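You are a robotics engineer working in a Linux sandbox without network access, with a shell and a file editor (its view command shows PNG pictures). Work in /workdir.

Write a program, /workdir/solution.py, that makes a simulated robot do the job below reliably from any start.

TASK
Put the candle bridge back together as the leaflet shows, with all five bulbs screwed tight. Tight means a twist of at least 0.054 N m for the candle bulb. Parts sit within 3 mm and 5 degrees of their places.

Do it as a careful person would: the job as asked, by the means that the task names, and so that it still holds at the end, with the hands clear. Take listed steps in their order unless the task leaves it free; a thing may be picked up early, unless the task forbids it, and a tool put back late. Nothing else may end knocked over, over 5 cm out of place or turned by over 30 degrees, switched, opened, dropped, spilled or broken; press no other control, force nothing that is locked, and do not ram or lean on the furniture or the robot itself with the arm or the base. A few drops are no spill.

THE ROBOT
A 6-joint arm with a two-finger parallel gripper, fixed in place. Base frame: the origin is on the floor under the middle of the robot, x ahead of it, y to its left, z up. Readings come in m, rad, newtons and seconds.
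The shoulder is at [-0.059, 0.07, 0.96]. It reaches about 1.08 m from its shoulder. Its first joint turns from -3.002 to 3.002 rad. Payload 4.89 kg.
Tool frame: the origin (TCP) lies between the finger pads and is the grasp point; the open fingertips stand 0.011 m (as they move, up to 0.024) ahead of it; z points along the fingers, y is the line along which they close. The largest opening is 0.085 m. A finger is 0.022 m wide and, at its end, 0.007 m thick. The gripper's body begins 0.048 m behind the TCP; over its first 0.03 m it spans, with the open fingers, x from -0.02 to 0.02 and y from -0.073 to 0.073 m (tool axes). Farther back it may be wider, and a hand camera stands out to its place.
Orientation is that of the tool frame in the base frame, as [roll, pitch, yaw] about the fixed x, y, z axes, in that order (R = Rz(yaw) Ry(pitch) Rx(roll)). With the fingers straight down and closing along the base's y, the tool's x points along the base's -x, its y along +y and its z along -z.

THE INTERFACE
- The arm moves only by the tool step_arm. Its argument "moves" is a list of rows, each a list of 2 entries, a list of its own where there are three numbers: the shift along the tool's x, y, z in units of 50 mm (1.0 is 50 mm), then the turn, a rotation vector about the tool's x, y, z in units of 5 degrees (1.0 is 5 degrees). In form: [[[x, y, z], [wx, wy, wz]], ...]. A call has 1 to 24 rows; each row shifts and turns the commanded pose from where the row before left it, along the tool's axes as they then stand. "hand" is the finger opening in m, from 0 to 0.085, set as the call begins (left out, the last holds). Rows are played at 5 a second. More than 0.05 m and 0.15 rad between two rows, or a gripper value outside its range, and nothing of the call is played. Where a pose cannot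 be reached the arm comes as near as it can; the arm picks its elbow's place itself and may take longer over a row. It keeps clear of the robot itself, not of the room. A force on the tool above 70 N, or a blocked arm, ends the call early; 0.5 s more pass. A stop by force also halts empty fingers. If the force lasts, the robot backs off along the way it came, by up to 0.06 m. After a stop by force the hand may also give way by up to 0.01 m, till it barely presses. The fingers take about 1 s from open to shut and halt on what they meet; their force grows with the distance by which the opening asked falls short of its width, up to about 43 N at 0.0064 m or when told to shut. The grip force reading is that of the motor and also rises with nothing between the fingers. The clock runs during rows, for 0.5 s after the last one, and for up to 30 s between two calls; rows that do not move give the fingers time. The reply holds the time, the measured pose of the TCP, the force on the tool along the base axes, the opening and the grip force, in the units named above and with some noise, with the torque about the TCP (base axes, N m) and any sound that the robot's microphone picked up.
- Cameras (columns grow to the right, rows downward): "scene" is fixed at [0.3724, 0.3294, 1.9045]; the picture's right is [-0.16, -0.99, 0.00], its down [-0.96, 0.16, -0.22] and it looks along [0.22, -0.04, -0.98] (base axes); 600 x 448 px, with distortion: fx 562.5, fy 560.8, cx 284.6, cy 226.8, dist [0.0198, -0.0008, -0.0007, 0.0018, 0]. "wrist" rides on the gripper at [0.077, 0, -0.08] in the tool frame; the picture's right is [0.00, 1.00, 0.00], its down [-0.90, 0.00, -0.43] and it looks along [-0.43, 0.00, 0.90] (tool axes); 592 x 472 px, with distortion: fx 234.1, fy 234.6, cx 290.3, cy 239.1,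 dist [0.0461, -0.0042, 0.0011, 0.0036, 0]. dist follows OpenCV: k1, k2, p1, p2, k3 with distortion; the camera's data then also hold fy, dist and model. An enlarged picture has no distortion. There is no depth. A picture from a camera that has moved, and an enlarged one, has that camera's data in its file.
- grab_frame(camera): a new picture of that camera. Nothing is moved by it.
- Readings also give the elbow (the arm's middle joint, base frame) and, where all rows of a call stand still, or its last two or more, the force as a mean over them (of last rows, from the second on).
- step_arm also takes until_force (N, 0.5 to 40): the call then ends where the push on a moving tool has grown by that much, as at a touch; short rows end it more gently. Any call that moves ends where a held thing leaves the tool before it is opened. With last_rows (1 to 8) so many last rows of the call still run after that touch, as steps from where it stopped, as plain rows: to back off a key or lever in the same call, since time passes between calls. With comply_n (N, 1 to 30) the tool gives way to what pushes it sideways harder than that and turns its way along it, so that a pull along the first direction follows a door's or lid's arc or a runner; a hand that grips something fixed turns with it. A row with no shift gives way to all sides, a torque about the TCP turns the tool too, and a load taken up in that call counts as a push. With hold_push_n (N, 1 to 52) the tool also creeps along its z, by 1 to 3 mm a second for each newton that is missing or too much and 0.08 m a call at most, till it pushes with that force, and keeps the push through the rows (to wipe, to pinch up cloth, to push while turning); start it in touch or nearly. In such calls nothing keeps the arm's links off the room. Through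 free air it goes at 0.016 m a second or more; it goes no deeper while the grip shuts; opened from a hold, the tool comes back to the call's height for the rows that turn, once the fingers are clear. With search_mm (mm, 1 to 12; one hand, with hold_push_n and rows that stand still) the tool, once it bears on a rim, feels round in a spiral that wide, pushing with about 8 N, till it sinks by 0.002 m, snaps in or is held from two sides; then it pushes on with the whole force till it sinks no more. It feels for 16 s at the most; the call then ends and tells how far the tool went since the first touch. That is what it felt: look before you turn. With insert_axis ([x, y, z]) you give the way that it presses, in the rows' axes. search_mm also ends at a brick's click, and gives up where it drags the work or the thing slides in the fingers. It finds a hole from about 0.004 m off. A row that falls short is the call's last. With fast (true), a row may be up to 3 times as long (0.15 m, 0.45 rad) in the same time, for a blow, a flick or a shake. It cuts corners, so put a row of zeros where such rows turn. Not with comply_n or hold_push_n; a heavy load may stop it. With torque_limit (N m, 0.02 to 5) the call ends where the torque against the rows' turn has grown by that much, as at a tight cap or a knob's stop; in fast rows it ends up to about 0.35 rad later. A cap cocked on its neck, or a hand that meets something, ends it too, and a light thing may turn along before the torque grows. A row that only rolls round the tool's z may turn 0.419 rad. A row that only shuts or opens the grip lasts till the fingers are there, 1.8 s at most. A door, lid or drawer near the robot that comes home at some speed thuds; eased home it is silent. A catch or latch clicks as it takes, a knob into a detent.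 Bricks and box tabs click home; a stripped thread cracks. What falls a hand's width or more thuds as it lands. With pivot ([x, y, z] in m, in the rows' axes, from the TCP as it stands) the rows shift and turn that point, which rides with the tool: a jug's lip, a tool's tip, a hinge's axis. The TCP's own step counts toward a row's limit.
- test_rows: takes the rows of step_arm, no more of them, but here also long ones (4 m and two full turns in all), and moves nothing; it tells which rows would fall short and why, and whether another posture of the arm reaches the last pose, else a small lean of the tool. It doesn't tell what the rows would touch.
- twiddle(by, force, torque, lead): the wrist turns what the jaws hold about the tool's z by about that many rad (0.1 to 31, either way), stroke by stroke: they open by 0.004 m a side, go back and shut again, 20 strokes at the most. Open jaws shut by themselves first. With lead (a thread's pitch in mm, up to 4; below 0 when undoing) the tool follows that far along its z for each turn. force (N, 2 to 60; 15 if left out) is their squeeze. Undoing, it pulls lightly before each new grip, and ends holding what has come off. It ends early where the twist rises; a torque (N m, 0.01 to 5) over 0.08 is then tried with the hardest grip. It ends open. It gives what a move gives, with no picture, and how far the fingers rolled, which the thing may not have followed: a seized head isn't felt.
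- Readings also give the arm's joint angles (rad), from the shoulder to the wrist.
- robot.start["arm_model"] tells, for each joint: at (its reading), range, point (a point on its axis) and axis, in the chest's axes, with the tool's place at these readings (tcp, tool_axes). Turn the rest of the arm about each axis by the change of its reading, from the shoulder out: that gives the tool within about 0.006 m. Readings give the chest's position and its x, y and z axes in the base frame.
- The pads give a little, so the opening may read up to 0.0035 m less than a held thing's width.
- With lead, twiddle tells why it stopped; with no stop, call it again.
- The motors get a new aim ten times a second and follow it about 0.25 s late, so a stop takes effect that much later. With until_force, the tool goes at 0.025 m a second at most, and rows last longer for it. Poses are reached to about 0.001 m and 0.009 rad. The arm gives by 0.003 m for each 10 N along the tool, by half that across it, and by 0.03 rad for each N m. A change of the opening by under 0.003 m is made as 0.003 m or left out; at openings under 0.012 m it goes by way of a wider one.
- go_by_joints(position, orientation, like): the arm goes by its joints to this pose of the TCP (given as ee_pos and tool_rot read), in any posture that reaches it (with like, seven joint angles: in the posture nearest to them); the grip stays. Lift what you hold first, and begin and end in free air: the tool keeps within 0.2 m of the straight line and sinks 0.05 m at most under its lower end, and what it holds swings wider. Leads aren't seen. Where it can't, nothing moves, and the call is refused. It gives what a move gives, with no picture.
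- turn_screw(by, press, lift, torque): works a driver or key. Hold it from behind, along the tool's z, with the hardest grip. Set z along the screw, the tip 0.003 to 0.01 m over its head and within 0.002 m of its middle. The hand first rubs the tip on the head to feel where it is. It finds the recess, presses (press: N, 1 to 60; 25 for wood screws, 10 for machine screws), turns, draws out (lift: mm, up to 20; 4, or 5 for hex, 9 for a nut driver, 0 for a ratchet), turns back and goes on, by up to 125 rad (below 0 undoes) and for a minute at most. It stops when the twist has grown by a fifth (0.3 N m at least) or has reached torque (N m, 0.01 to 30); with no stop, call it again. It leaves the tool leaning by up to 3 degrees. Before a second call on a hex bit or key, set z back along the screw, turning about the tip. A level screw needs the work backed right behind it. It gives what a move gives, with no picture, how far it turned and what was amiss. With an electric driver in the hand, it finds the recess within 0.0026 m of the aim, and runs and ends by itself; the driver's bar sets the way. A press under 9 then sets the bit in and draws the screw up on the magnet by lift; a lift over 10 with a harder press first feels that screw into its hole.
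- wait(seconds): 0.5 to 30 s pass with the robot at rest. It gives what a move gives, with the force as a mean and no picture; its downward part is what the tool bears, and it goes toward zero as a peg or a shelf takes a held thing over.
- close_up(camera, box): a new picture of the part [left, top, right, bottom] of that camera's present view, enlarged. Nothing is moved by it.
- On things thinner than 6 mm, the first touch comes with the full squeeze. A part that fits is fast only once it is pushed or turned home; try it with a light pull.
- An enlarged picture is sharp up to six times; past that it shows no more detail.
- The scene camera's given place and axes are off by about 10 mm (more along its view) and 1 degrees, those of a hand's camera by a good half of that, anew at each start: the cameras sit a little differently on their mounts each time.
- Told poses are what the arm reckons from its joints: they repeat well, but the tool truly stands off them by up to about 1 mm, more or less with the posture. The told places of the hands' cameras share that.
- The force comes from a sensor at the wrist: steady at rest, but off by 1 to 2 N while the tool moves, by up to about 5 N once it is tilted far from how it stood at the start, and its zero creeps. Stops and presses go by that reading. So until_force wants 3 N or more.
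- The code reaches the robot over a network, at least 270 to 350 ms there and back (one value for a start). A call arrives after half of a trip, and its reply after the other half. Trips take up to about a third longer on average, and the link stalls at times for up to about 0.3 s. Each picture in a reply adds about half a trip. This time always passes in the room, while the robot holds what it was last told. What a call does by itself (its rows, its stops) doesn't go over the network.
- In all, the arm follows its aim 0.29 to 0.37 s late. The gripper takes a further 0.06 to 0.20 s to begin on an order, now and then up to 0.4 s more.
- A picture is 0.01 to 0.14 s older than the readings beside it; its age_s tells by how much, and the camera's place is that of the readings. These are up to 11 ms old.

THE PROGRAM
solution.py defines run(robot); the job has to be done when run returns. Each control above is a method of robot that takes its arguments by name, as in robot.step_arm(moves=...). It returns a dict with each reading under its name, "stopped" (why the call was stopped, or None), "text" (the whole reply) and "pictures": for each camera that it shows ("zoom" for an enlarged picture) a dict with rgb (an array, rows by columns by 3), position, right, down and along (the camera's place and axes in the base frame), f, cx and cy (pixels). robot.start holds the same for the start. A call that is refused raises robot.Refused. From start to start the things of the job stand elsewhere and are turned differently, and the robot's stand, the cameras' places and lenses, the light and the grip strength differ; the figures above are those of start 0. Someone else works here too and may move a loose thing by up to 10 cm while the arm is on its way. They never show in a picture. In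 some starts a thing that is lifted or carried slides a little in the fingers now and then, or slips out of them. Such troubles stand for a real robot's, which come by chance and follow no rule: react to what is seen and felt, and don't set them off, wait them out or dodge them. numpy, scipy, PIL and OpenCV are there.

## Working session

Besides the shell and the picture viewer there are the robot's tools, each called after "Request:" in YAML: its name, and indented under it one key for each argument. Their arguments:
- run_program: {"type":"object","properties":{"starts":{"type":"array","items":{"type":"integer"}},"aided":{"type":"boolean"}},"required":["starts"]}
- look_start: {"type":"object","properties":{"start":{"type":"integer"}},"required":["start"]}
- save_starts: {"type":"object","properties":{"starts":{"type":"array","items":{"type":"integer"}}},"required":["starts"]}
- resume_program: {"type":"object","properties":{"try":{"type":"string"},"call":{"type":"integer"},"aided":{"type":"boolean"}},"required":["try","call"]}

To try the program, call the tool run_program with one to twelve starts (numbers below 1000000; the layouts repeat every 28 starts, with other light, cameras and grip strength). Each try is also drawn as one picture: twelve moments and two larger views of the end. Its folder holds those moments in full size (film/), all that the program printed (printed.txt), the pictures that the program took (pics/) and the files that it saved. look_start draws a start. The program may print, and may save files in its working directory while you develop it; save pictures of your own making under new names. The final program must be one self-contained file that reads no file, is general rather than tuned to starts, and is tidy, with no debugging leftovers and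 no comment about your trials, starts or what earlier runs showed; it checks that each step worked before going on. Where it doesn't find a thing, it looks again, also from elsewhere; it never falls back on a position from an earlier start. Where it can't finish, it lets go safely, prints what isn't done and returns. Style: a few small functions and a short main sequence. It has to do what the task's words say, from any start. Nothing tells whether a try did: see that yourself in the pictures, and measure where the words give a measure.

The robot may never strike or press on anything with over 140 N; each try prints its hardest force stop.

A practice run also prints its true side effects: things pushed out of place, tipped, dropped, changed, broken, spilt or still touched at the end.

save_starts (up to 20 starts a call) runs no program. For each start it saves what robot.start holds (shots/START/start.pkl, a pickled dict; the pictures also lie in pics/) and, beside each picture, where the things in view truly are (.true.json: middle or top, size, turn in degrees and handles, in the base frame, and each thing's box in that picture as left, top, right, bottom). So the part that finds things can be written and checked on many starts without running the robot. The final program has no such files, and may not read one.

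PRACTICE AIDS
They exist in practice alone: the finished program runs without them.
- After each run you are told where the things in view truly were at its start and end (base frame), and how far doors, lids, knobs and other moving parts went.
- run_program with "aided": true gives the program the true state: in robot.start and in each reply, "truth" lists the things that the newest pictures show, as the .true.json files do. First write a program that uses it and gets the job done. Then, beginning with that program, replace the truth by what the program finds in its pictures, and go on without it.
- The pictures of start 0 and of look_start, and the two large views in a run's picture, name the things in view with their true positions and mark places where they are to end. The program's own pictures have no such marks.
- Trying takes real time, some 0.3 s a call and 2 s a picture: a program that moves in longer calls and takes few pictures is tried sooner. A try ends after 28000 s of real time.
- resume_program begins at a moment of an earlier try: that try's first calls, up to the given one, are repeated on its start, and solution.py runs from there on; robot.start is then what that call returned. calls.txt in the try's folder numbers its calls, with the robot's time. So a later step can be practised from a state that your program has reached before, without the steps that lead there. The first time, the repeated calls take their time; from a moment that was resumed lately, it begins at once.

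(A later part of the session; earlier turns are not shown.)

```bash
cd /workdir && cat src/50_fit.py src/60_scene.py
```

```text
# ---------------------------------------------------------------- fitting shapes to pictures

# A spread is a matrix whose rows are the likely errors of a pose: a shift and a turn, in the base frame.

def on_table(shift, yaw, height=0.0):
    return np.diag([shift, shift, height, 0, 0, yaw])


def free_pose(shift, lean):
    return np.diag([shift, shift, shift, lean, lean, lean])


def in_axes(frame):
    """Takes a spread from the axes of a frame to those of the base."""
    return np.kron(np.eye(2), frame[:3, :3].T)


class ColourSearch:
    """Scores poses of a shape by how well its skin covers the pixels of its colours that nothing else explains."""

    def __init__(self, shape, views):
        self.shape = shape
        self.maps = {view: {name: view.colour(name).copy() for name, _, _ in shape.skin} for view in views}

    def rule_out(self, things, margin=2 * MM, but=None):
        for view, maps in self.maps.items():
            covered = view.silhouette(things, margin, but) > 0
            for image in maps.values():
                image[covered] = np.minimum(image[covered], 0)

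    def tally(self, frames):
        """For each pose: the area (m2) that is seen in the right colour less that in a wrong one, and all that is seen."""
        matched, seen = np.zeros((2, len(frames)))
        middles = carry(frames, self.shape.middle[None])[:, 0]
        for view, maps in self.maps.items():
            near = np.flatnonzero(view.holds(middles, -length(self.shape.high - self.shape.middle) * view.focal / view.distance))
            towards_eye = unit(carry(inverse(frames[near]), view.eye[None])[:, 0] - self.shape.middle)
            for name, points, normals in self.shape.skin if len(near) else ():
                pixels, depth = view.project(carry(frames[near], points))
                areas = np.maximum(towards_eye @ normals.T, 0) * (sample(view.depth, pixels) > depth - 2 * MM)
                if name == 'white':  # shows only where the light from above falls on it
                    areas *= ramp(frames[near, 2, :3] @ unit(normals).T, -0.05, 0.25)
                matched[near] += dot(areas, sample(maps[name], pixels))
                seen[near] += areas.sum(-1)
        return matched, seen

    def match(self, frames):
        return self.tally(frames)[0]

    def share(self, thing):
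        """The match of one thing as a share of its area in view, from -1 to 1."""
        matched, seen = self.tally(thing.pose[None])
        return matched[0] / max(seen[0], 1e-9)

    def seeds(self, frames):
        """The poses, each shifted sideways so that its skin lies behind some pixel of the shape's main colour."""
        rays = [view.rays(3.0 * np.argwhere(maps[self.shape.colour][::3, ::3] > 0.3)[:, ::-1]) for view, maps in self.maps.items()]
        eyes = np.repeat([view.eye for view in self.maps], [len(some) for some in rays], 0)
        if not len(eyes):
            return frames[:0]
        chosen = RANDOM.integers(len(eyes), size=len(frames))
        eyes, rays = eyes[chosen], np.vstack(rays)[chosen]
        skin = np.vstack([points for name, points, _ in self.shape.skin if name == self.shape.colour])
        anchors = carry(frames, skin[RANDOM.integers(len(skin), size=(len(frames), 1))])[:, 0]
        spots = eyes + rays * ((anchors - eyes)[:, 2] / np.minimum(rays[:, 2], -0.05))[:, None]
        return shifted(frames, (spots - anchors) * [1, 1, 0])

    def best(self, seeds, spread, starts=4):
        """The best pose that is reached from the most promising seeds."""
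        found = np.array([self.improve(seed, spread, tries=100) for seed in seeds[np.argsort(-self.match(seeds))[:starts]]])
        return found[self.match(found).argmax()]

    def improve(self, frame, spread, rounds=8, tries=200):
        about = carry(frame, self.shape.middle)
        return nudged(frame, climb(lambda c: self.match(nudged(frame, c, about)), spread, rounds, tries), about)


def climb(score, spread, rounds=8, tries=200):
    """Cross-entropy search for the change of pose that scores best."""
    best, mix = np.zeros(6), spread
    for _ in range(rounds):
        changes = best + RANDOM.standard_normal((tries, len(mix))) @ mix
        changes[0] = best
        elite = changes[np.argsort(-score(changes))[:tries // 10]]
        mix = np.vstack([0.9 * (elite - best) / np.sqrt(len(elite)), 0.3 * mix])
        mix = np.linalg.qr(mix, mode='r')
        best = elite[:len(elite) // 2].mean(0)
    return best


class Edges:
    """The visible outline of a thing in one view, with the picture's edge strength across it."""
    SAMPLES = 41

    def __init__(self, thing, view, others, reach):
        points, tangents = thing.shape.outline(carry(inverse(thing.pose), view.eye))
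        points, tangents = carry(thing.pose, points), tangents @ thing.pose[:3, :3].T
        pixels, depth = view.project(points)
        keep = sample(view.free, pixels) > 0.99
        keep[keep] = in_sight(points[keep], view.eye, [thing, *others])
        self.points, pixels, depth = points[keep], pixels[keep], depth[keep]
        self.view, self.count = view, keep.sum()
        if not self.count:
            return
        along = unit(view.project(self.points + 1e-4 * tangents[keep])[0] - pixels)
        across = along[:, ::-1] * [1, -1]
        self.pixel = depth / view.focal
        self.normals = np.column_stack([across, -dot(across, pixels - view.centre) / view.focal]) @ view.pose[:3, :3].T
        self.step = np.maximum(2 * reach / self.SAMPLES, 0.5 * self.pixel)
        offsets = (np.arange(self.SAMPLES + 2) - self.SAMPLES // 2 - 1) * (self.step / self.pixel)[:, None]
        lines = pixels[:, None] + offsets[..., None] * across[:, None]
        tones = sum(sample(view.smooth, lines + k * along[:, None]) for k in (-2, 0, 2)) / 3 / view.calibration.grey
        level = cv2.GaussianBlur(tones, (13, 1), 3, borderType=cv2.BORDER_REPLICATE)[:, 1:-1] + 0.05
        light = tones ** 2.2
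        self.strength = np.tanh(length((light[:, 2:] - light[:, :-2]) / level ** 1.7) / 0.9)
        self.strength *= np.all((lines[:, 1:-1] > 1) & (lines[:, 1:-1] < np.array(view.free.shape[::-1]) - 2), -1)

    def slopes(self, about):
        """How the outline moves across itself as the thing shifts and turns about a point."""
        return np.hstack([self.normals, np.cross(self.points - about, self.normals)])

    def score(self, moves):
        at = np.clip(np.int32(moves / self.step + self.SAMPLES / 2), 0, self.SAMPLES - 1)
        return self.strength[np.arange(self.count), at].sum(-1)

    def nearest(self, tolerance):
        """Offset and strength of the picture's edge that best answers each point of the outline."""
        left, middle, right = self.strength[:, :-2], self.strength[:, 1:-1], self.strength[:, 2:]
        peak = (middle > left) & (middle >= right) & (middle > 0.15)
        steps = np.arange(middle.shape[1]) - middle.shape[1] // 2
        offsets = (steps + 0.5 * (right - left) / np.maximum(2 * middle - left - right, 1e-6)) * self.step[:, None]
        tolerance = np.maximum(tolerance, self.pixel)[:, None]
        worth = peak * middle / (1 + (offsets / tolerance) ** 2) ** 2
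        best = np.arange(self.count), worth.argmax(1)
        return np.where(peak[best], offsets[best], 0), worth[best]


def edges_of(thing, views, others, reach):
    found = [Edges(thing, view, [other for other in others if other is not thing], reach) for view in views]
    return [edges for edges in found if edges.count > 5]


def align(thing, views, others, spread):
    """Search the neighbourhood of a thing's pose for where its outline lies on edges."""
    outlines = edges_of(thing, views, others, 2.5 * length(spread[:, :3]).max())
    about = thing.middle
    slopes = [edges.slopes(about) for edges in outlines]
    if outlines:
        change = climb(lambda c: sum(e.score(c @ s.T) for e, s in zip(outlines, slopes)), spread, tries=300)
        thing.pose = nudged(thing.pose, change, about)


def refine(thing, views, others, spread, tolerances, mount_spread=np.zeros((6, 6))):
    """Least-squares fit of a thing (and, if wanted, the camera's mount) to the nearest edges, within tolerances in mm.

    Returns the share of the outline that is matched.
    """
    total = np.zeros(12)
    for tolerance in np.array(tolerances) * MM:
        outlines = edges_of(thing, views, others, 3 * tolerance)
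        if not outlines:
            return 0.0
        rows = np.vstack([np.hstack([edges.slopes(thing.middle) @ spread.T,
                                     -edges.slopes(edges.view.eye) @ (mount_spread @ in_axes(edges.view.pose)).T])
                          for edges in outlines])
        offsets, worth = np.hstack([edges.nearest(tolerance) for edges in outlines])
        weighted = rows.T * worth / (np.concatenate([edges.pixel for edges in outlines]) ** 2 + (0.3 * MM) ** 2)
        change = np.linalg.solve(weighted @ rows + np.eye(12), weighted @ offsets - total)
        total += change
        thing.pose = nudged(thing.pose, change[:6] @ spread, thing.middle)
        outlines[0].view.calibration.mount += change[6:] @ mount_spread
    return np.mean(ramp(worth, 0.05, 0.25))

# ---------------------------------------------------------------- what stands on the table

BOARDS = PEG_BOARD, HOLE_BOARD, VALVE_RACK
MOUNT_SPREAD = np.diag([6 * MM, 6 * MM, 10 * MM, 0.7 * DEG, 0.7 * DEG, 0.7 * DEG])
JOINT_SPREAD = np.array([0, 0.001, 0.001, 0.002, 0.003, 0])


def random_yaws(count):
    return pose(axes=turn(UP * RANDOM.uniform(0, 2 * np.pi, (count, 1))))


def standing_at(search, rest, count=4000):
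    """The best pose by colour of a large thing, whose pose at the origin is given."""
    seeds = search.seeds(random_yaws(count) @ rest)
    return search.best(seeds, on_table(15 * MM, 8 * DEG)) if len(seeds) else None


def settle(thing, views, others):
    """Fit a large standing thing to its edges; returns how well it fits."""
    align(thing, views, others, on_table(8 * MM, 3 * DEG))
    return refine(thing, views, others, on_table(10 * MM, 3 * DEG, 2 * MM), (4, 2.5, 1.5))


def settle_either_way(shape, frame, views, others):
    """Fit a board as it stands and turned round; returns the better fit and the board."""
    tries = [Thing(shape, frame @ pose(axes=turn(UP * flip))) for flip in (0, np.pi)]
    return max(((settle(thing, views, others), thing) for thing in tries), key=lambda fit: fit[0])


def find_large(shape, rest, views, others):
    """Look for the bridge or the leaflet anywhere in the views."""
    search = ColourSearch(shape, views)
    search.rule_out(others, 10 * MM)
    for _ in range(3):
        frame = standing_at(search, rest, 8000)
        thing = None if frame is None else Thing(shape, frame)
        support = thing and settle(thing, views, others)
        NOTE('large', shape.name, support, thing and search.share(thing))
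        if thing and min(support, search.share(thing)) > 0.2 and support + search.share(thing) > 0.75:
            return thing
    raise Trouble(f'the {shape.name} is not in view')


def find_slabs(views, bridge):
    """Rough poses of the three wooden slabs that stand beside the bridge."""
    search, frames = ColourSearch(HOLE_BOARD, views), []
    search.rule_out([bridge])
    for _ in BOARDS:
        frames.append(standing_at(search, pose(bridge.pose[2, 3] * UP)))
        if frames[-1] is None:
            raise Trouble('a board is not in view')
        search.rule_out([Thing(HOLE_BOARD, frames[-1])], 20 * MM)
    return frames


def name_boards(frames, views, others):
    """The peg board, the hole board and the valve rack, told apart by how well they fit at the slabs' poses."""
    fits = []
    for shape in BOARDS:
        search = ColourSearch(shape, views)
        search.rule_out(others)
        tries = [settle_either_way(shape, search.improve(frame, on_table(10 * MM, 4 * DEG), 5, 80), views, others) for frame in frames]
        fits.append([(support + search.share(board), board) for support, board in tries])
    NOTE('boards', np.array([[score for score, _ in row] for row in fits]))
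    best = max(([fits[kind][slab] for kind, slab in enumerate(order)] for order in itertools.permutations(range(3))),
               key=lambda choice: sum(score for score, _ in choice))
    if min(score for score, _ in best) < 1:
        raise Trouble('a board is not in view')
    return [thing for _, thing in best]


def seen_alone(bridge, view, others):
    """Where the bridge seems to stand in one view, whatever the camera's error; and how well it fits there."""
    alone = Thing(BRIDGE, bridge.pose)
    for edges in edges_of(alone, [view], others, 25 * MM):
        across = np.linalg.svd((view.eye - alone.middle)[None])[2][1:]
        shifts = np.array(list(itertools.product(np.arange(-25, 26) * MM, repeat=2))) @ across
        alone.pose = shifted(alone.pose, shifts[edges.score(shifts @ edges.normals.T).argmax()])
    return alone, refine(alone, [view], others, free_pose(8 * MM, 1.5 * DEG), (4, 3, 3, 2, 2, 1.5, 1, 1))


def calibrate(bridge, views, others):
    """Find the errors of camera mount and joints from views of the bridge that differ in the hand's attitude."""
    calibration = views[0].calibration
    spread = np.concatenate([MOUNT_SPREAD.diagonal(), JOINT_SPREAD, on_table(20 * MM, 2 * DEG, 20 * MM).diagonal()])

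    def adopt(values):
        calibration.mount, calibration.joint_errors, change = np.split(values * spread, 3)
        return nudged(bridge.pose, change, bridge.middle)

    def errors(values):
        points = carry(adopt(values), BRIDGE_MARKS)
        return np.concatenate([values, *[np.arcsinh(2 * (view.project(points)[0] - pixels).ravel()) for view, pixels in seen]])

    for _ in range(2):
        fits = [(view, *seen_alone(bridge, view, others)) for view in views]
        seen = [(view, view.project(carry(alone.pose, BRIDGE_MARKS))[0]) for view, alone, support in fits if support > 0.6]
        bridge.pose = adopt(least_squares(errors, np.zeros(18)).x)
    return refine(bridge, views, others, on_table(5 * MM, 1 * DEG, 5 * MM), (2, 1.5, 1, 1, 0.7, 0.7, 0.7), MOUNT_SPREAD)
```

```bash
cd /workdir && cat src/65_parts.py src/70_plan.py
```

```text
# ---------------------------------------------------------------- finding the loose parts

RESTING_LEANS = {RING: [0], FIR: [0, 0, 99], TOADSTOOL: [0, 0, 70], SLEEVE: [0, 0, 90], BULB: [90]}
FLOORS, BLOCK_TOPS = [0, 0, 0, 0, 11, 12, 21], [21, 45, 72, 99]
PEG_LENGTH = {RING: 0, SLEEVE: 0, FIR: 12 * MM, TOADSTOOL: 12 * MM, BULB: 10.3 * MM}


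def set_down(shape, leans, floors):
    """Poses of a part that leans by these angles, in random directions, with its lowest point at these heights."""
    frames = random_yaws(len(leans)) @ pose(axes=turn(X * leans[:, None]))
    return shifted(frames, (floors - carry(frames, shape.hull)[..., 2].min(1))[:, None] * UP)


def misfit(shape, frames, things):
    """How far the part floats over the things or sinks into them (a peg may be in a hole), for each pose."""
    gaps = distance_to(things, carry(frames, shape.hull), 30 * MM)
    peg = (shape.hull[:, 2] < PEG_LENGTH[shape] - 0.05 * MM) & (frames[:, 2, 2, None] > 0.98)
    return np.maximum(gaps.min(1), -np.where(peg, 0, gaps).min(1))


def end_over_end(part):
    return Thing(part.shape, nudged(part.pose, np.concatenate([[0, 0, 0], np.pi * part.pose[:3, 0]]), part.middle))


def fit_part(part, views, others, spread):
    """Fit a part that is roughly in place to the edges in the views, without spinning it; returns how well it fits."""
    views, across = [view for view in views if view.holds(part.middle)], part.pose[:3, 0]
    align(part, views, others, spread / 2)
    support = refine(part, views, others, spread, (1.5, 1, 0.6, 0.5))
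    part.pose = pose(part.pose[:3, 3], axes_from(part.axis, across))
    return support


def plainly_gone(part, views):
    """Tells whether the views show other colours where a part should be."""
    matched, seen = ColourSearch(part.shape, views).tally(part.pose[None])
    return matched[0] < -0.1 * part.shape.one_side and matched[0] < -0.3 * seen[0]


def likeliest(search, seeds, spread, table, others):
    """The part that the best seeds lead to, either way round, and its merit from colour, edges and footing."""
    shape, fits = search.shape, []
    seeds = seeds[np.argsort(-search.match(seeds))[:60]]
    seeds = seeds[np.argsort(np.maximum(misfit(shape, seeds, [table, *others]), 3 * MM), kind='stable')[:3]]
    first = Thing(shape, search.best(seeds, 1.7 * spread))
    for part in [first, end_over_end(first)] if shape in (RING, BULB) else [first]:
        part.pose = search.improve(part.pose, spread, 5, 100)
        support = fit_part(part, search.maps, others, spread + free_pose(0.3 * MM, 0.5 * DEG))
        unsound = ramp(misfit(shape, part.pose[None], [table, *others])[0], 2 * MM, 12 * MM)
        upside_down = part.axis[2] < -0.5
        fits.append((support + 0.3 * search.share(part) - 0.3 * unsound - 0.12 * upside_down, part))
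    return max(fits, key=lambda fit: fit[0])


def find_kind(shape, views, table, known, region, thorough):
    """All parts of one kind whose middles lie in a region (a test for points); a thorough search includes the bridge."""
    search, found, misses, count = ColourSearch(shape, views), [], 0, 5000 if thorough else 2500
    bridges = [thing for thing in known if thing.shape is BRIDGE]
    search.rule_out(without(known, *bridges) if thorough and shape is not TOADSTOOL else known, but='wood')
    search.rule_out(bridges if shape is SLEEVE and not thorough else [])

    def seeds(leans):
        floors = table.pose[2, 3] + RANDOM.choice(FLOORS + BLOCK_TOPS if thorough else FLOORS, count) * MM
        frames = search.seeds(set_down(shape, leans * DEG, floors))
        return frames[region(carry(frames, shape.middle[None])[:, 0])]

    while misses < (12 if thorough else 7):
        resting, leaning = seeds(RANDOM.choice(RESTING_LEANS[shape], count)), seeds(RANDOM.uniform(0, 115, count))
        if min(len(resting), len(leaning)) < 3 or search.match(resting).max() < 0.12 * shape.one_side:
            misses += 3
            continue
        merit, part = likeliest(search, resting, on_table(3 * MM, 7 * DEG), table, known + found)
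        if merit < 1.05:
            other_merit, other = likeliest(search, leaning, free_pose(3 * MM, 7 * DEG), table, known + found)
            if other_merit > merit + 0.06:
                merit, part = other_merit, other
        if merit > 0.62 and search.share(part) > 0.1:
            found.append(part)
        else:
            misses += 1
        search.rule_out([part])
    return found


def bulbs_in_holes(views, known, region):
    """Bulbs that stand in holes. They take on the wood's tint, so that little of their colour is asked for."""
    search, found = ColourSearch(BULB, views), []
    for frame in [thing.pose @ pose(opening.at - 9 * MM * UP) for thing in known for opening in thing.shape.holes]:
        bulb = Thing(BULB, frame)
        vacant = distance_to([thing for thing in known if thing.shape in RESTING_LEANS], bulb.middle[None], 20 * MM)[0] > 8 * MM
        if vacant and region(bulb.middle) and search.share(bulb) > -0.4:
            support = fit_part(bulb, views, known, np.diag([1 * MM, 1 * MM, 2 * MM, 2 * DEG, 2 * DEG, 0]))
            NOTE('hole', bulb, search.share(bulb), support)
            found += [bulb] if support + 0.3 * search.share(bulb) > 0.42 else []
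    return found


def find_parts(views, table, known, region, thorough=False):
    """The loose parts that the views show in a region."""
    for view in views:
        view.hide_behind(known)
    found = []
    for shape in RESTING_LEANS:
        found += find_kind(shape, views, table, known + found, region, thorough)
    return found + bulbs_in_holes(views, known + found, region)


def fit_in_hand(part, view):
    """How well the held part fits a picture, and the part: as it was taken, unless it has plainly slid in the fingers."""
    def spread(shift, lean):
        return np.diag([shift * MM, 0.3 * MM, shift * MM, *np.array([0.3, 1, 0.3]) * lean * DEG]) @ in_axes(view.tool)

    def rough(frame):
        seen = Thing(part.shape, frame)
        align(seen, [view], [], spread(2, 4))
        return refine(seen, [view], [], spread(3, 8), (2, 1.5, 1)), seen

    def polished(seen, doubt):
        for _ in range(3):
            support = fit_part(seen, [view], [], spread(1.5, 4))
            if support - doubt > 0.85:
                break
        return support - doubt, seen

    fits = [polished(Thing(part.shape, part.pose), 0)]
    if fits[0][0] < 0.85:
        slid = nudged(part.pose, RANDOM.standard_normal((100, 6)) @ spread(5, 12), view.tool[:3, 3])
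        fits += [polished(seen, 0.14) for _, seen in sorted(map(rough, slid), key=lambda fit: -fit[0])[:4]]
    return max(fits, key=lambda fit: fit[0])

# ---------------------------------------------------------------- planning paths and viewpoints

TRAVEL_ROOM = 25 * MM


def room_on_way(joints, opening, things, load=None):
    """Room for arm, hand and load (its hull in the tool frame) in each posture."""
    tools = tool_at(joints)
    room = np.minimum(room_for_arm(joints, things, TRAVEL_ROOM), room_for_hand(tools, opening, things, TRAVEL_ROOM))
    return room if load is None else np.minimum(room, distance_to(things, carry(tools, load), TRAVEL_ROOM).min(-1))


def postures_above(joints):
    """A posture itself, and some with the tool higher up, drawn in or set upright."""
    tool = tool_at(joints)
    inward = unit((SHOULDER - tool[:3, 3]) * [1, 1, 0])
    options = [joints]
    for rise in 0.04, 0.09, 0.15, 0.22, 0.3, 0.38:
        tries = joints_for(shifted(tool, rise * UP + np.array([0, 0.15, 0.4, 0.8])[:, None] * rise * inward))
        options += list(tries[np.isfinite(tries[:, 0])][:1])
    swing, lift, bend, _, _, roll = joints
    options += [np.array([swing, lift - back, bend, lift - back + bend, np.pi / 2, roll]) for back in (0.25, 0.5)]
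    return options + [joints - [0, back, 0, back, 0, 0] for back in (0.25, 0.5)]


def postures_about(joints):
    """Some postures, drawn by chance, that have the tool higher up."""
    options = np.clip(joints + RANDOM.normal(0, [0.3, 0.3, 0.3, 0.5, 0.5, 0.3], (150, 6)), JOINT_LOW, JOINT_HIGH)
    return postures_above(joints) + list(options[tool_at(options)[:, 2, 3] > tool_at(joints)[2, 3] + 0.05][:40])


def route(start, goal, opening, things, load=None):
    """The shortest clear way between two postures that is found over raised postures at both ends."""
    ends = tool_at(np.array([start, goal]))
    end_room = room_on_way(np.array([start, goal]), opening, things, load)

    @functools.cache
    def clear(first, last):
        dense = np.linspace(first, last, 3 * len(joint_line(np.array(first), np.array(last))) + 1)
        from_ends = length(tool_at(dense)[:, None, :3, 3] - ends[:, :3, 3])
        needed = np.minimum((end_room - 1 * MM + 0.15 * np.maximum(from_ends - 0.01, 0)).min(1), 0.9 * TRAVEL_ROOM)
        return np.all(room_on_way(dense, opening, things, load) >= np.maximum(needed, min(end_room.min() - 1 * MM, 3 * MM)))

    for postures in postures_above, postures_about:
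        ways = np.array([[start, first, last, goal] for first, last in itertools.product(postures(start), postures(goal))])
        for way in ways[np.argsort(length(np.diff(tool_at(ways)[..., :3, 3], axis=1)).sum(1))]:
            if all(clear(tuple(way[leg]), tuple(way[leg + 1])) for leg in (0, 2, 1)):
                return np.vstack([joint_line(a, b) for a, b in zip(way, way[1:]) if np.any(a != b)] or [goal])
    raise Trouble('no clear way for the arm')


def effort(start, joints):
    """A measure of how long the arm takes from one posture to others."""
    return length((joints - start) * [1, 1, 1, 0.6, 0.6, 0.4])


def viewpoints(arm, points, distance, slant, things, screens, earlier=(), novelty=0.0):
    """Postures, best first, from which the camera sees the points past the screens at about this slant.

    They look from another side than the earlier views; with novelty the hand is also turned differently.
    """
    grid = np.array(list(itertools.product(np.arange(0, 360, 30), (8, 22, 36, 50), np.arange(0, 360, 30), (1, 1.3))))
    outward = heading(grid[:, 0] * DEG, (90 - grid[:, 1]) * DEG)
    eyes = points.mean(0) + outward * distance * grid[:, 3:]
    gaze = pose(arm.camera_on_tool[:3, 3], turn(-9 * DEG * Y))
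    tools = pose(eyes, axes_from(-outward, heading(grid[:, 2] * DEG))) @ inverse(gaze)
    joints = joints_for(tools)
    cost = 1.5 * np.abs(grid[:, 1] * DEG - slant) + 0.4 * effort(arm.joints, joints) + grid[:, 3]
    for view in earlier:
        cost += 3 * np.maximum(40 * DEG - angle(outward, view.eye - points.mean(0)), 0)
        cost += novelty * np.maximum(110 * DEG - length(turn_between(tools, view.tool)), 0)
    order = np.flatnonzero(np.isfinite(cost) & (tools[:, 2, 2] < -0.5))
    order = order[room_on_way(joints[order], WIDE_OPEN, things) > 0.95 * TRAVEL_ROOM]
    places, index = np.unique(eyes[order], axis=0, return_inverse=True)
    hidden = 1 - in_sight(points + 0 * places[:, None], places[:, None], screens).mean(-1)
    return joints[order[np.argsort(cost[order] + 4 * hidden[index.ravel()])]]
```

```bash
cd /workdir && cat src/75_grasp.py
```

```text
# ---------------------------------------------------------------- planning grasps and releases

# A grip is the tool's pose in the frame of the held part.
ASIDE_LEANS = {RING: [0], SLEEVE: [0, 90], BULB: [90], FIR: [99], TOADSTOOL: [70]}
STEEPEST = 62 * DEG
LIFT, HOVER, RETREAT, LET_GO = 80 * MM, 22 * MM, 55 * MM, 8 * MM

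Grasp = namedtuple('Grasp', 'cost frame grip width opening')


class Seat(namedtuple('Seat', 'shape x y entry depth')):
    """A place on the bridge (mm): where a part's foot meets it, and how much lower the part ends."""

    def frame(self, bridge, sunk=None):
        return bridge.pose @ pose(np.array([self.x, self.y, self.entry - (self.depth if sunk is None else sunk / MM)]) * MM)

    def __str__(self):
        return f'{self.shape.name} at {self.x:+d} mm'


SEATS = [*[Seat(shape, *post, depth) for shape, depth in ((RING, 64), (SLEEVE, 60), (BULB, 10.3)) for post in POSTS],
         *[Seat(shape, *place, 12) for shape, place in zip((FIR, FIR, TOADSTOOL), BRIDGE_HOLES)]]


def spins(count):
    return pose(axes=turn(UP * np.linspace(0, 2 * np.pi, count, endpoint=False)[:, None]))


def tilt(tools):
    return angle(tools[..., :3, 2], -UP)


def grips_at(points, axes, side, depth, widths):
    """Grips that have points of a part this far beside the pads' middle and behind their tips."""
    on_pad = np.column_stack([side, 0 * side, fingertip(widths) - depth])
    return pose(points - np.einsum('nij,nj->ni', axes, on_pad), axes)


def outer_radii(shape, step):
    """Heights along a turned part, and its radius at each."""
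    outline = np.vstack([spaced(a, b, step / 3) for a, b in shape.pieces[0].sides])
    radii = np.zeros(int(shape.high[2] / step) + 1)
    np.maximum.at(radii, np.int32(outline[:, 1] / step), outline[:, 0])
    return (np.arange(len(radii)) + 0.5) * step, radii


def crosswise_grips(shape, for_seat):
    """Grips across a part, with their widths and costs; for seating, only those on its widest stretch."""
    step = 0.5 * MM
    heights, radii = outer_radii(shape, step)
    widest = heights[radii > radii.max() - 0.1 * MM]
    stations = widest.mean() + np.arange(-9, 10) * (18 * MM if shape is SLEEVE else 6 * MM)
    within = widest if for_seat else heights
    slant, station, side, depth = np.array(list(itertools.product(
        np.arange(*((-170, 181) if not for_seat else (-60, 61) if shape is RING else (-10, 61)), 10) * DEG,
        stations[(stations > within[0]) & (stations < within[-1])],
        np.array([0, -4, 4, -7, 7]) * MM, np.array([2, 4, 6, 9, 14]) * MM))).T
    axes = turn(Y * (np.pi - slant)[:, None])
    along = heights - station[:, None]
    beside, behind = np.abs(side[:, None] + along * axes[:, 2, :1]), depth[:, None] - along * axes[:, 2, 2:]
    under_pad = (beside < 10 * MM) & (behind > 1 * MM) & (behind < 35 * MM)
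    half = np.where(under_pad, radii, 0).max(1)
    touching = step * np.sum(under_pad & (radii > half[:, None] - 0.3 * MM), 1)
    off_pad = np.hypot(np.maximum(beside - 12 * MM, 0), np.maximum(-behind - 1 * MM, 0))
    wider = np.sqrt(np.maximum(radii ** 2 - off_pad ** 2, 0).max(1)) - half
    widths = 2 * (radii.max() - np.floor((radii.max() - half) / MM) * MM)
    grips = grips_at(station[:, None] * UP, axes, side, depth, widths)
    body = hand_spheres(2 * radii.max())
    clear = room_for_spheres(carry(grips, body[:, :3]), body[:, 3], [Thing(shape, pose())], 5 * MM) > 1 * MM
    costs = (1.5 * ramp(touching, np.clip(np.ptp(widest), 5 * MM, 16 * MM), 0) + 0.03 * np.abs(side) / MM + 0.04 * (14 - depth / MM)
             + 0.015 * np.abs(station - max(widest.mean(), widest[-1] - 15 * MM)) / MM + 0.5 * wider / MM
             + for_seat * (slant / STEEPEST) ** 2)
    keep = clear & (wider < 0.8 * MM) & (touching >= (4 * MM if for_seat else 1 * MM)) & (half > 3.5 * MM)
    return grips[keep], widths[keep], costs[keep]


def lengthwise_grips(shape):
    """Grips from end to end of a slender part, with their widths and costs."""
    skew, roll, side, depth = np.array(list(itertools.product(
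        np.arange(-16, 17, 4) * DEG, np.arange(-180, 180, 15) * DEG, np.arange(-8, 9, 2) * MM, np.array([3.5, 5.5]) * MM))).T
    span = shape.high[2]
    axes = turn(X * np.pi / 2) @ turn(UP * skew[:, None]) @ turn(Y * roll[:, None])
    across, down = (span / 2 * np.abs(axes[:, 2, k]) for k in (0, 2))
    widths = np.round(span * np.cos(skew) / MM) * MM
    costs = 0.5 + 0.1 * (np.abs(side) + across) / MM + 3 * np.abs(skew) + 0.2 * (5.5 - depth / MM)
    keep = np.abs(side) + across < 8.5 * MM
    return grips_at(span / 2 * UP, axes, side, depth + down, widths)[keep], widths[keep], costs[keep]


@functools.cache
def grips_for(shape, for_seat):
    """Grips, their widths and their costs: those by which a part can be seated, or all by which it can be moved."""
    families = [crosswise_grips(shape, for_seat)] + ([] if for_seat or shape is RING else [lengthwise_grips(shape)])
    return [np.concatenate(column) for column in zip(*families)]


def way_up(tools):
    """The most upright direction along which the fingers slide off a part."""
    closing = tools[..., :3, 1]
    return unit(UP - closing * closing[..., 2:])


def room_above(tools, ways, heights, opening, things, enough=12 * MM):
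    """Least room for hand and arm while the tool rises along some ways to these heights."""
    room = np.full(len(tools), np.inf)
    for height in heights:
        alive = np.flatnonzero(room > 0)
        raised = shifted(tools[alive], height * ways[alive])
        room[alive] = np.minimum(room[alive], room_for_hand(raised, opening, things, enough))
        if height in (heights[0], heights[-1]):
            room[alive] = np.minimum(room[alive], room_for_arm(joints_for(raised), things, enough))
    return room


def cheapest(prior, extra, batch, patience):
    """Index and cost of a good option. Extra costs are worked out batch by batch, in the order of the prior ones."""
    order = np.argsort(prior)[:np.isfinite(prior).sum()]
    best, lowest = None, np.inf
    while len(order) and patience and prior[order[0]] < lowest - 0.2:
        some, order = order[:batch], order[batch:]
        costs = prior[some] + extra(some)
        if costs.min() < lowest:
            best, lowest = some[costs.argmin()], costs.min()
        patience -= best is not None
        batch *= 1 if best is not None or batch > 2000 else 2
    return best, lowest


def strain(tools):
    """What tool poses cost by their nearness to the joints' limits; without end where they are out of reach."""
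    joints = joints_for(tools)
    margin = np.minimum(joints - JOINT_LOW, JOINT_HIGH - joints).min(1)
    return np.where(np.isfinite(margin), 0.5 * ramp(margin, 0.4, 0), np.inf)


def cramp(tools, things):
    """What tool poses cost by the arm's nearness to things."""
    return 3 * ramp(room_for_arm(joints_for(tools), things, 40 * MM), 40 * MM, 0)


def best_release(frames, costs, grip, width, rise, things):
    """The best of some poses in which a held part can be brought down from a height and let go; and its cost."""
    tools, body = frames @ grip, hand_spheres(width)

    def extra(some):
        low = room_for_hand(tools[some], width + LET_GO, things, 3 * MM)
        cost, at = np.full(len(some), np.inf), tools[some[low > 1 * MM]]
        room = room_above(at, 0 * at[:, 0, :3] + UP, np.linspace(rise / 7, rise, 7), width + LET_GO, things, 6 * MM)
        spare = room_for_spheres(carry(at, body[:, :3]), body[:, 3], things, 25 * MM)
        cost[low > 1 * MM] = np.where(room > 1.5 * MM, 2 * ramp(room, 6 * MM, 0) + ramp(spare, 25 * MM, 0), np.inf)
        return cost + ramp(low, 3 * MM, 0)

    best, cost = cheapest(costs + strain(tools) + cramp(tools, things), extra, 36, 3)
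    return (None if best is None else frames[best]), cost


def turning(tools, start):
    """What it costs to turn the hand from one pose to others."""
    return 0.3 * np.sqrt(length(turn_between(start, tools)))


def release_on_seat(seat, bridge, grip, width, things, start):
    """The best pose in which to let go of a part at its seat: fully home if the hand has room for that."""
    depth = 5 * MM if seat.shape is BULB else seat.depth * MM
    shorts = [short for short in np.array([0, 4, 10, 20, 30]) * MM if short < 0.5 * depth]
    frames = np.concatenate([seat.frame(bridge, depth - short) @ spins(36) for short in shorts])
    costs = np.repeat(shorts, 36) / (15 * MM) + turning(frames @ grip, start)
    return best_release(frames, costs, grip, width, depth + RETREAT, things)


def free_places(shape, table, things, count=8):
    """Poses on the table that are far from other things and within easy reach, and what each costs.

    A part that is laid down there points along -y; the hand must then be able to take it from that side.
    """
    spots = carry(table.pose, np.array(list(itertools.product(np.arange(0.12, 1, 0.02), np.arange(0.07, 0.55, 0.02), [0]))))
    room = np.minimum(*(distance_to(without(things, table), spots + height * UP, 0.11) for height in (10 * MM, 80 * MM)))
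    costs = np.where(room > 45 * MM, 20 * (0.11 - room) + 0.5 * RANDOM.random(len(spots)), np.inf)
    costs += 10 * np.maximum(np.abs(length((spots - SHOULDER)[:, :2]) - 0.6) - 0.12, 0)
    costs += 10 * np.maximum(0.14 - carry(inverse(table.pose), spots)[:, 1], 0)
    chosen = []
    for spot in np.argsort(costs)[:np.isfinite(costs).sum()]:
        if len(chosen) < count and np.all(length(spots[chosen] - spots[spot]) > 0.07):
            chosen.append(spot)
    places, costs = (pose(spots[chosen])[:, None] @ spins(12)).reshape(-1, 4, 4), np.repeat(costs[chosen], 12)
    for slant in [0] if shape is RING else [35 * DEG, 55 * DEG]:
        again = places @ pose(10 * MM * UP, axes_from(heading(np.pi / 2, slant - np.pi / 2), Y))
        room = room_on_way(joints_for(again), 0.04, without(things, table))
        costs += np.minimum(strain(again), 1) + 3 * ramp(room, TRAVEL_ROOM, 0)
    best = np.argsort(costs)[:48]
    return places[best], costs[best]


def lowest_of_hand(tools, opening):
    """Height of the hand's lowest point in each tool pose."""
    spheres = np.vstack([finger_spheres(opening)[0], hand_spheres(opening)])
    return (carry(tools, spheres[:, :3])[..., 2] - spheres[:, 3]).min(-1)


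def release_aside(shape, places, place_costs, grip, width, things, start):
    """The best pose in which to lay a part down at one of the places: as it would rest, or else nearly so."""
    leans = np.repeat(np.unique([*ASIDE_LEANS[shape], 0, 30, 45, 60, 75, 90]), 24)
    attitudes = pose(axes=turn(X * leans[:, None] * DEG)) @ np.tile(spins(24), (len(leans) // 24, 1, 1))
    lowest = carry(attitudes, shape.hull)[..., 2].min(1)
    drops = np.maximum(lowest - lowest_of_hand(attitudes @ grip, width + LET_GO) + 1.5 * MM, 0)
    attitudes = shifted(attitudes, (drops - lowest)[:, None] * UP - carry(attitudes, shape.middle[None])[:, 0] * [1, 1, 0])
    topples = np.minimum(np.abs(leans[:, None] - ASIDE_LEANS[shape]).min(1), np.where((leans == 0) & (shape is not BULB), 30, 90))
    tools = attitudes @ grip
    costs = (tilt(tools) / STEEPEST) ** 2 + 2 * np.abs(tools[:, 2, 1]) + drops / (3 * MM) + topples / 15
    chosen = np.argsort(np.where(tilt(tools) < STEEPEST, costs, np.inf))[:12]
    frames = (places[:, None] @ attitudes[chosen]).reshape(-1, 4, 4)
    costs = (place_costs[:, None] + costs[chosen]).ravel() + turning(frames @ grip, start) / 2
    return best_release(frames, costs, grip, width, LIFT, things)


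def best_openings(tools, width, things):
    """For each grasp of a part of this width: what the lack of room costs, and the opening to come in with."""
    costs, openings, alive = np.full(len(tools), np.inf), np.zeros(len(tools)), np.arange(len(tools))
    for gap, price in (1.5 * MM, 1.2), (2.5 * MM, 0.6), (5 * MM, 0):
        gap = min(gap, (WIDE_OPEN - width) / 2)
        low = room_for_hand(tools[alive], width + 2 * gap, things, 3 * MM)
        alive, low = alive[low > 1.2 * MM], low[low > 1.2 * MM]
        room = room_above(tools[alive], way_up(tools[alive]), np.array([4, 12, 22, 35, 55, 80]) * MM, width + 2 * gap, things, 5 * MM)
        cost = np.where(room > 1.2 * MM, price + 0.3 * ramp(low, 2.5 * MM, 1 * MM) + 1.5 * ramp(room, 5 * MM, 1 * MM), np.inf)
        better = cost < costs[alive]
        costs[alive[better]], openings[alive[better]] = cost[better], width + 2 * gap
    return costs, openings


def plan_grasp(part, others, for_seat, release_cost, failed):
    """The best grasp of a part, unlike the failed ones; release_cost(grip, width) tells what a grip costs later on."""
    grips, widths, costs = grips_for(part.shape, for_seat)
    level = np.cross(UP + 1e-6 * X, part.axis)
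    ends = [part, end_over_end(part)] if part.shape is SLEEVE and part.axis[2] < 0.9 else [part]
    frames = np.concatenate([pose(end.pose[:3, 3], axes_from(end.axis, np.cross(level, end.axis))) @ spins(24) for end in ends])
    frame_of, grip_of = np.indices((len(frames), len(grips))).reshape(2, -1)
    upright = (frames[:, 2, :3] @ grips[:, :3, 2].T).ravel() < -np.cos(STEEPEST)
    frame_of, grip_of = frame_of[upright], grip_of[upright]
    tools = frames[frame_of] @ grips[grip_of]
    prior = costs[grip_of] + (tilt(tools) / STEEPEST) ** 2 + 2 * np.abs(tools[:, 2, 1]) + strain(tools)
    for tool in failed:
        if length(tool[:3, 3] - part.middle) < 60 * MM:
            prior += 2 * (np.abs(tools[:, :3, 1] @ tool[:3, 1]) > 0.9) + 2 * (tools[:, :3, 2] @ tool[:3, 2] > 0.99)
    later = functools.cache(lambda index: release_cost(grips[index], widths[index]))
    openings = np.zeros(len(tools))

    def extra(some):
        now, total = np.full((2, len(some)), np.inf)
        for width in np.unique(widths[grip_of[some]]):
            alike = np.flatnonzero(widths[grip_of[some]] == width)
            now[alike], openings[some[alike]] = best_openings(tools[some[alike]], width, others)
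        now += cramp(tools[some], others)
        for k in np.argsort(now + prior[some])[:np.isfinite(now).sum()]:
            total[k] = now[k] + later(grip_of[some[k]])
            if len(np.unique(grip_of[some[np.isfinite(total)]])) > 2:
                break
        return total

    best, cost = cheapest(prior, extra, 200, 4)
    return None if best is None else Grasp(cost, frames[frame_of[best]], grips[grip_of[best]], widths[grip_of[best]], openings[best])


def cost_of_shifts(part, shifts, table, solids, loose, give):
    """What it costs to shift a part over the table in a straight line, for it to end in the open.

    On the way it may brush against the solids by some give, and shove other parts.
    """
    places = part.hull[::3] + shifts[:, None, None] * np.linspace(0, 1, 20)[:, None, None]
    walls, crowd = (distance_to(things, places, 28 * MM).min(-1) for things in (solids, loose))
    brushing, shoving = (np.minimum(gaps[:, 0], 0) - gaps.min(1) for gaps in (walls, crowd))
    inside = carry(inverse(table.pose), places[:, -1])
    rims = np.minimum(inside[..., :2].min((1, 2)), 0.6 - inside[..., 1].max(1))
    room = np.minimum(walls, crowd)[:, -1]
    costs = (length(shifts) / 0.2 + 3 * ramp(room, 28 * MM, 0) + 2 * ramp(room, 20 * MM, 15 * MM) + 6 * ramp(rims, 0.08, 0.02)
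             + 2 * ramp(shoving, 0, 3 * MM) + 3 * ramp(brushing, 0, 5 * MM))
    return np.where(brushing < give, costs, np.inf)


def best_stroke(starts, strokes, costs, at_start, on_way):
    """The best of some strokes of the shut fingers that are clear of the things that count at the start and on the way."""
    def extra(some):
        room = np.full(len(some), np.inf)
        rises = np.array([0, 6, 14, 25, 45, 80]) * MM
        for tools, ways, steps, things in ((starts, UP + 0 * strokes, rises, at_start), (ends, UP + 0 * strokes, rises, on_way),
                                           (starts, strokes, np.linspace(0.95, 0.05, 14), on_way)):
            free = np.flatnonzero(room > 1.5 * MM)
            room[free] = np.minimum(room[free], room_above(tools[some[free]], ways[some[free]], steps, 0, things, 4 * MM))
        return np.where(room > 1.5 * MM, 0.5 * ramp(room, 3 * MM, 1.5 * MM), np.inf)

    ends = shifted(starts, strokes)
    return cheapest(costs + strain(starts) + strain(ends), extra, 200, 3)[0]


def plan_roll(part, table, solids, loose, fixed):
    """For shut fingers that press on a lying part and roll it off a wall: their first pose, their stroke, and its shift."""
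    level, rolls = axes_from(-UP, part.axis), np.array([0, -3, 3, -5, 5, -7, 7, -10, 10, -14, 14]) * MM
    costs = cost_of_shifts(part, rolls[:, None] * level[:, 1], table, solids, loose, 1 * MM)
    roll, lean, spin, ahead, beside = np.array(list(itertools.product(
        range(len(rolls)), (-8, -4, 0, 4, 8), range(0, 360, 15), (-4, 0, 4), range(-8, 9)))).T
    faces, twists = level @ turn(X * lean[:, None] * DEG), turn(UP * spin[:, None] * DEG)
    touch = np.column_stack([ahead, beside, 0 * ahead]) * MM
    margin = np.min([[11 * MM, 7.5 * MM] - np.abs(np.einsum('nij,ni->nj', twists, spot)[:, :2])
                     for spot in (touch, touch - rolls[roll, None] * Y)], (0, 2))
    heights, radii = outer_radii(part.shape, 0.5 * MM)
    belly = carry(part.pose, heights[radii > radii.max() - 0.1 * MM].mean() * UP)
    starts = pose(belly - np.einsum('nij,nj->ni', faces, touch + (radii.max() + fingertip(0)) * UP), faces @ twists)
    strokes = rolls[roll, None] * (level[:, 1] + faces[:, :, 1])
    useful = (margin > 2 * MM) & (costs[roll] < costs[0] - 0.2) & (abs(part.axis[2]) < 0.3)
    prior = np.where(useful, costs[roll] + np.abs(lean) / 12 + 0.6 * ramp(margin, 5 * MM, 2 * MM), np.inf)
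    best = best_stroke(starts, strokes, prior, fixed + loose, fixed + loose)
    return None if best is None else (starts[best], strokes[best], rolls[roll[best]] * level[:, 1])


def plan_hook(ring, table, solids, loose, fixed):
    """The same for fingers that reach into a ring with one corner and draw it nearer."""
    outward = np.arctan2(*(ring.middle - SHOULDER)[1::-1])
    shifts = (heading(outward + np.arange(120, 241, 20) * DEG) * np.array([20, 35, 60])[:, None, None] * MM).reshape(-1, 3)
    costs = cost_of_shifts(ring, shifts, table, solids, loose, 1 * MM) + 80 * shifts @ heading(outward)
    shift, swing, lean, spin = np.array(list(itertools.product(range(len(shifts)), range(-36, 37, 6), range(20, 50, 2), range(15, 360, 30)))).T
    attitudes = pose(axes=axes_from(heading(outward + swing * DEG, (lean - 90) * DEG), UP) @ turn(UP * spin[:, None] * DEG))
    corners = carry(attitudes, finger_spheres(0)[0][:, :3])
    lowest = corners[np.arange(len(corners)), corners[..., 2].argmin(1)]
    starts = shifted(attitudes, carry(ring.pose, 5 * MM * UP) - 12.5 * MM * heading(outward) - lowest)
    prior = costs[shift] + cramp(starts, fixed + loose) + (0 if ring.axis[2] > 0.95 else np.inf)
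    best = best_stroke(starts, shifts[shift], prior, fixed + loose, fixed + loose)
    return None if best is None else (starts[best], shifts[shift[best]], shifts[shift[best]])


def plan_sweep(part, table, solids, loose, fixed):
    """The first pose and the stroke of shut fingers that push a part out of a tight place."""
    edges = [np.arctan2(*solid.pose[1::-1, 0]) + np.arange(4) * np.pi / 2 for solid in solids if solid.distance(part.hull, 0.03).min() < 0.03]
    ways, travels = heading(np.concatenate([*edges, np.arange(0, 360, 20) * DEG])), np.arange(0.03, 0.3, 0.02)
    costs = cost_of_shifts(part, (ways[:, None] * travels[:, None]).reshape(-1, 3), table, solids, loose, 5 * MM).reshape(len(ways), -1)
    travels, costs = travels[costs.argmin(1)], costs.min(1) + RANDOM.random(len(ways))
    leans = np.vstack([[0, 0, 0], *[lean * DEG * heading(np.arange(4) * np.pi / 2) for lean in (12, 24)]])
    attitudes = (pose(axes=turn(leans))[:, None] @ spins(12) @ pose(axes=turn(np.pi * Y))).reshape(-1, 4, 4)
    tips = carry(attitudes, fingertip(0) * UP[None])[:, 0] * [1, 1, 0] + lowest_of_hand(attitudes, 0)[:, None] * UP
    way, attitude, side, back = np.array(list(itertools.product(
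        range(len(ways)), range(len(attitudes)), range(-12, 13, 4), (18, 24, 30, 38, 46)))).T
    foot = part.middle * [1, 1, 0] + (part.hull[:, 2].min() + 3 * MM) * UP
    starts = pose(foot + 0 * ways[way], axes_from(UP, ways[way])) @ shifted(
        attitudes[attitude], np.column_stack([-back, side, 0 * side]) * MM - tips[attitude])
    strokes = ways[way] * (travels[way] + (back - 15) * MM)[:, None]
    prior = costs[way] + np.abs(side) / 8 + back / 60 + 2 * tilt(starts) + 0.5 * np.abs(attitudes[attitude, 1, 1])
    best = best_stroke(starts, strokes, prior, [part, *loose, *fixed], fixed + [other for other in loose if other.axis[2] > 0.9])
    return None if best is None else (starts[best], strokes[best])
```

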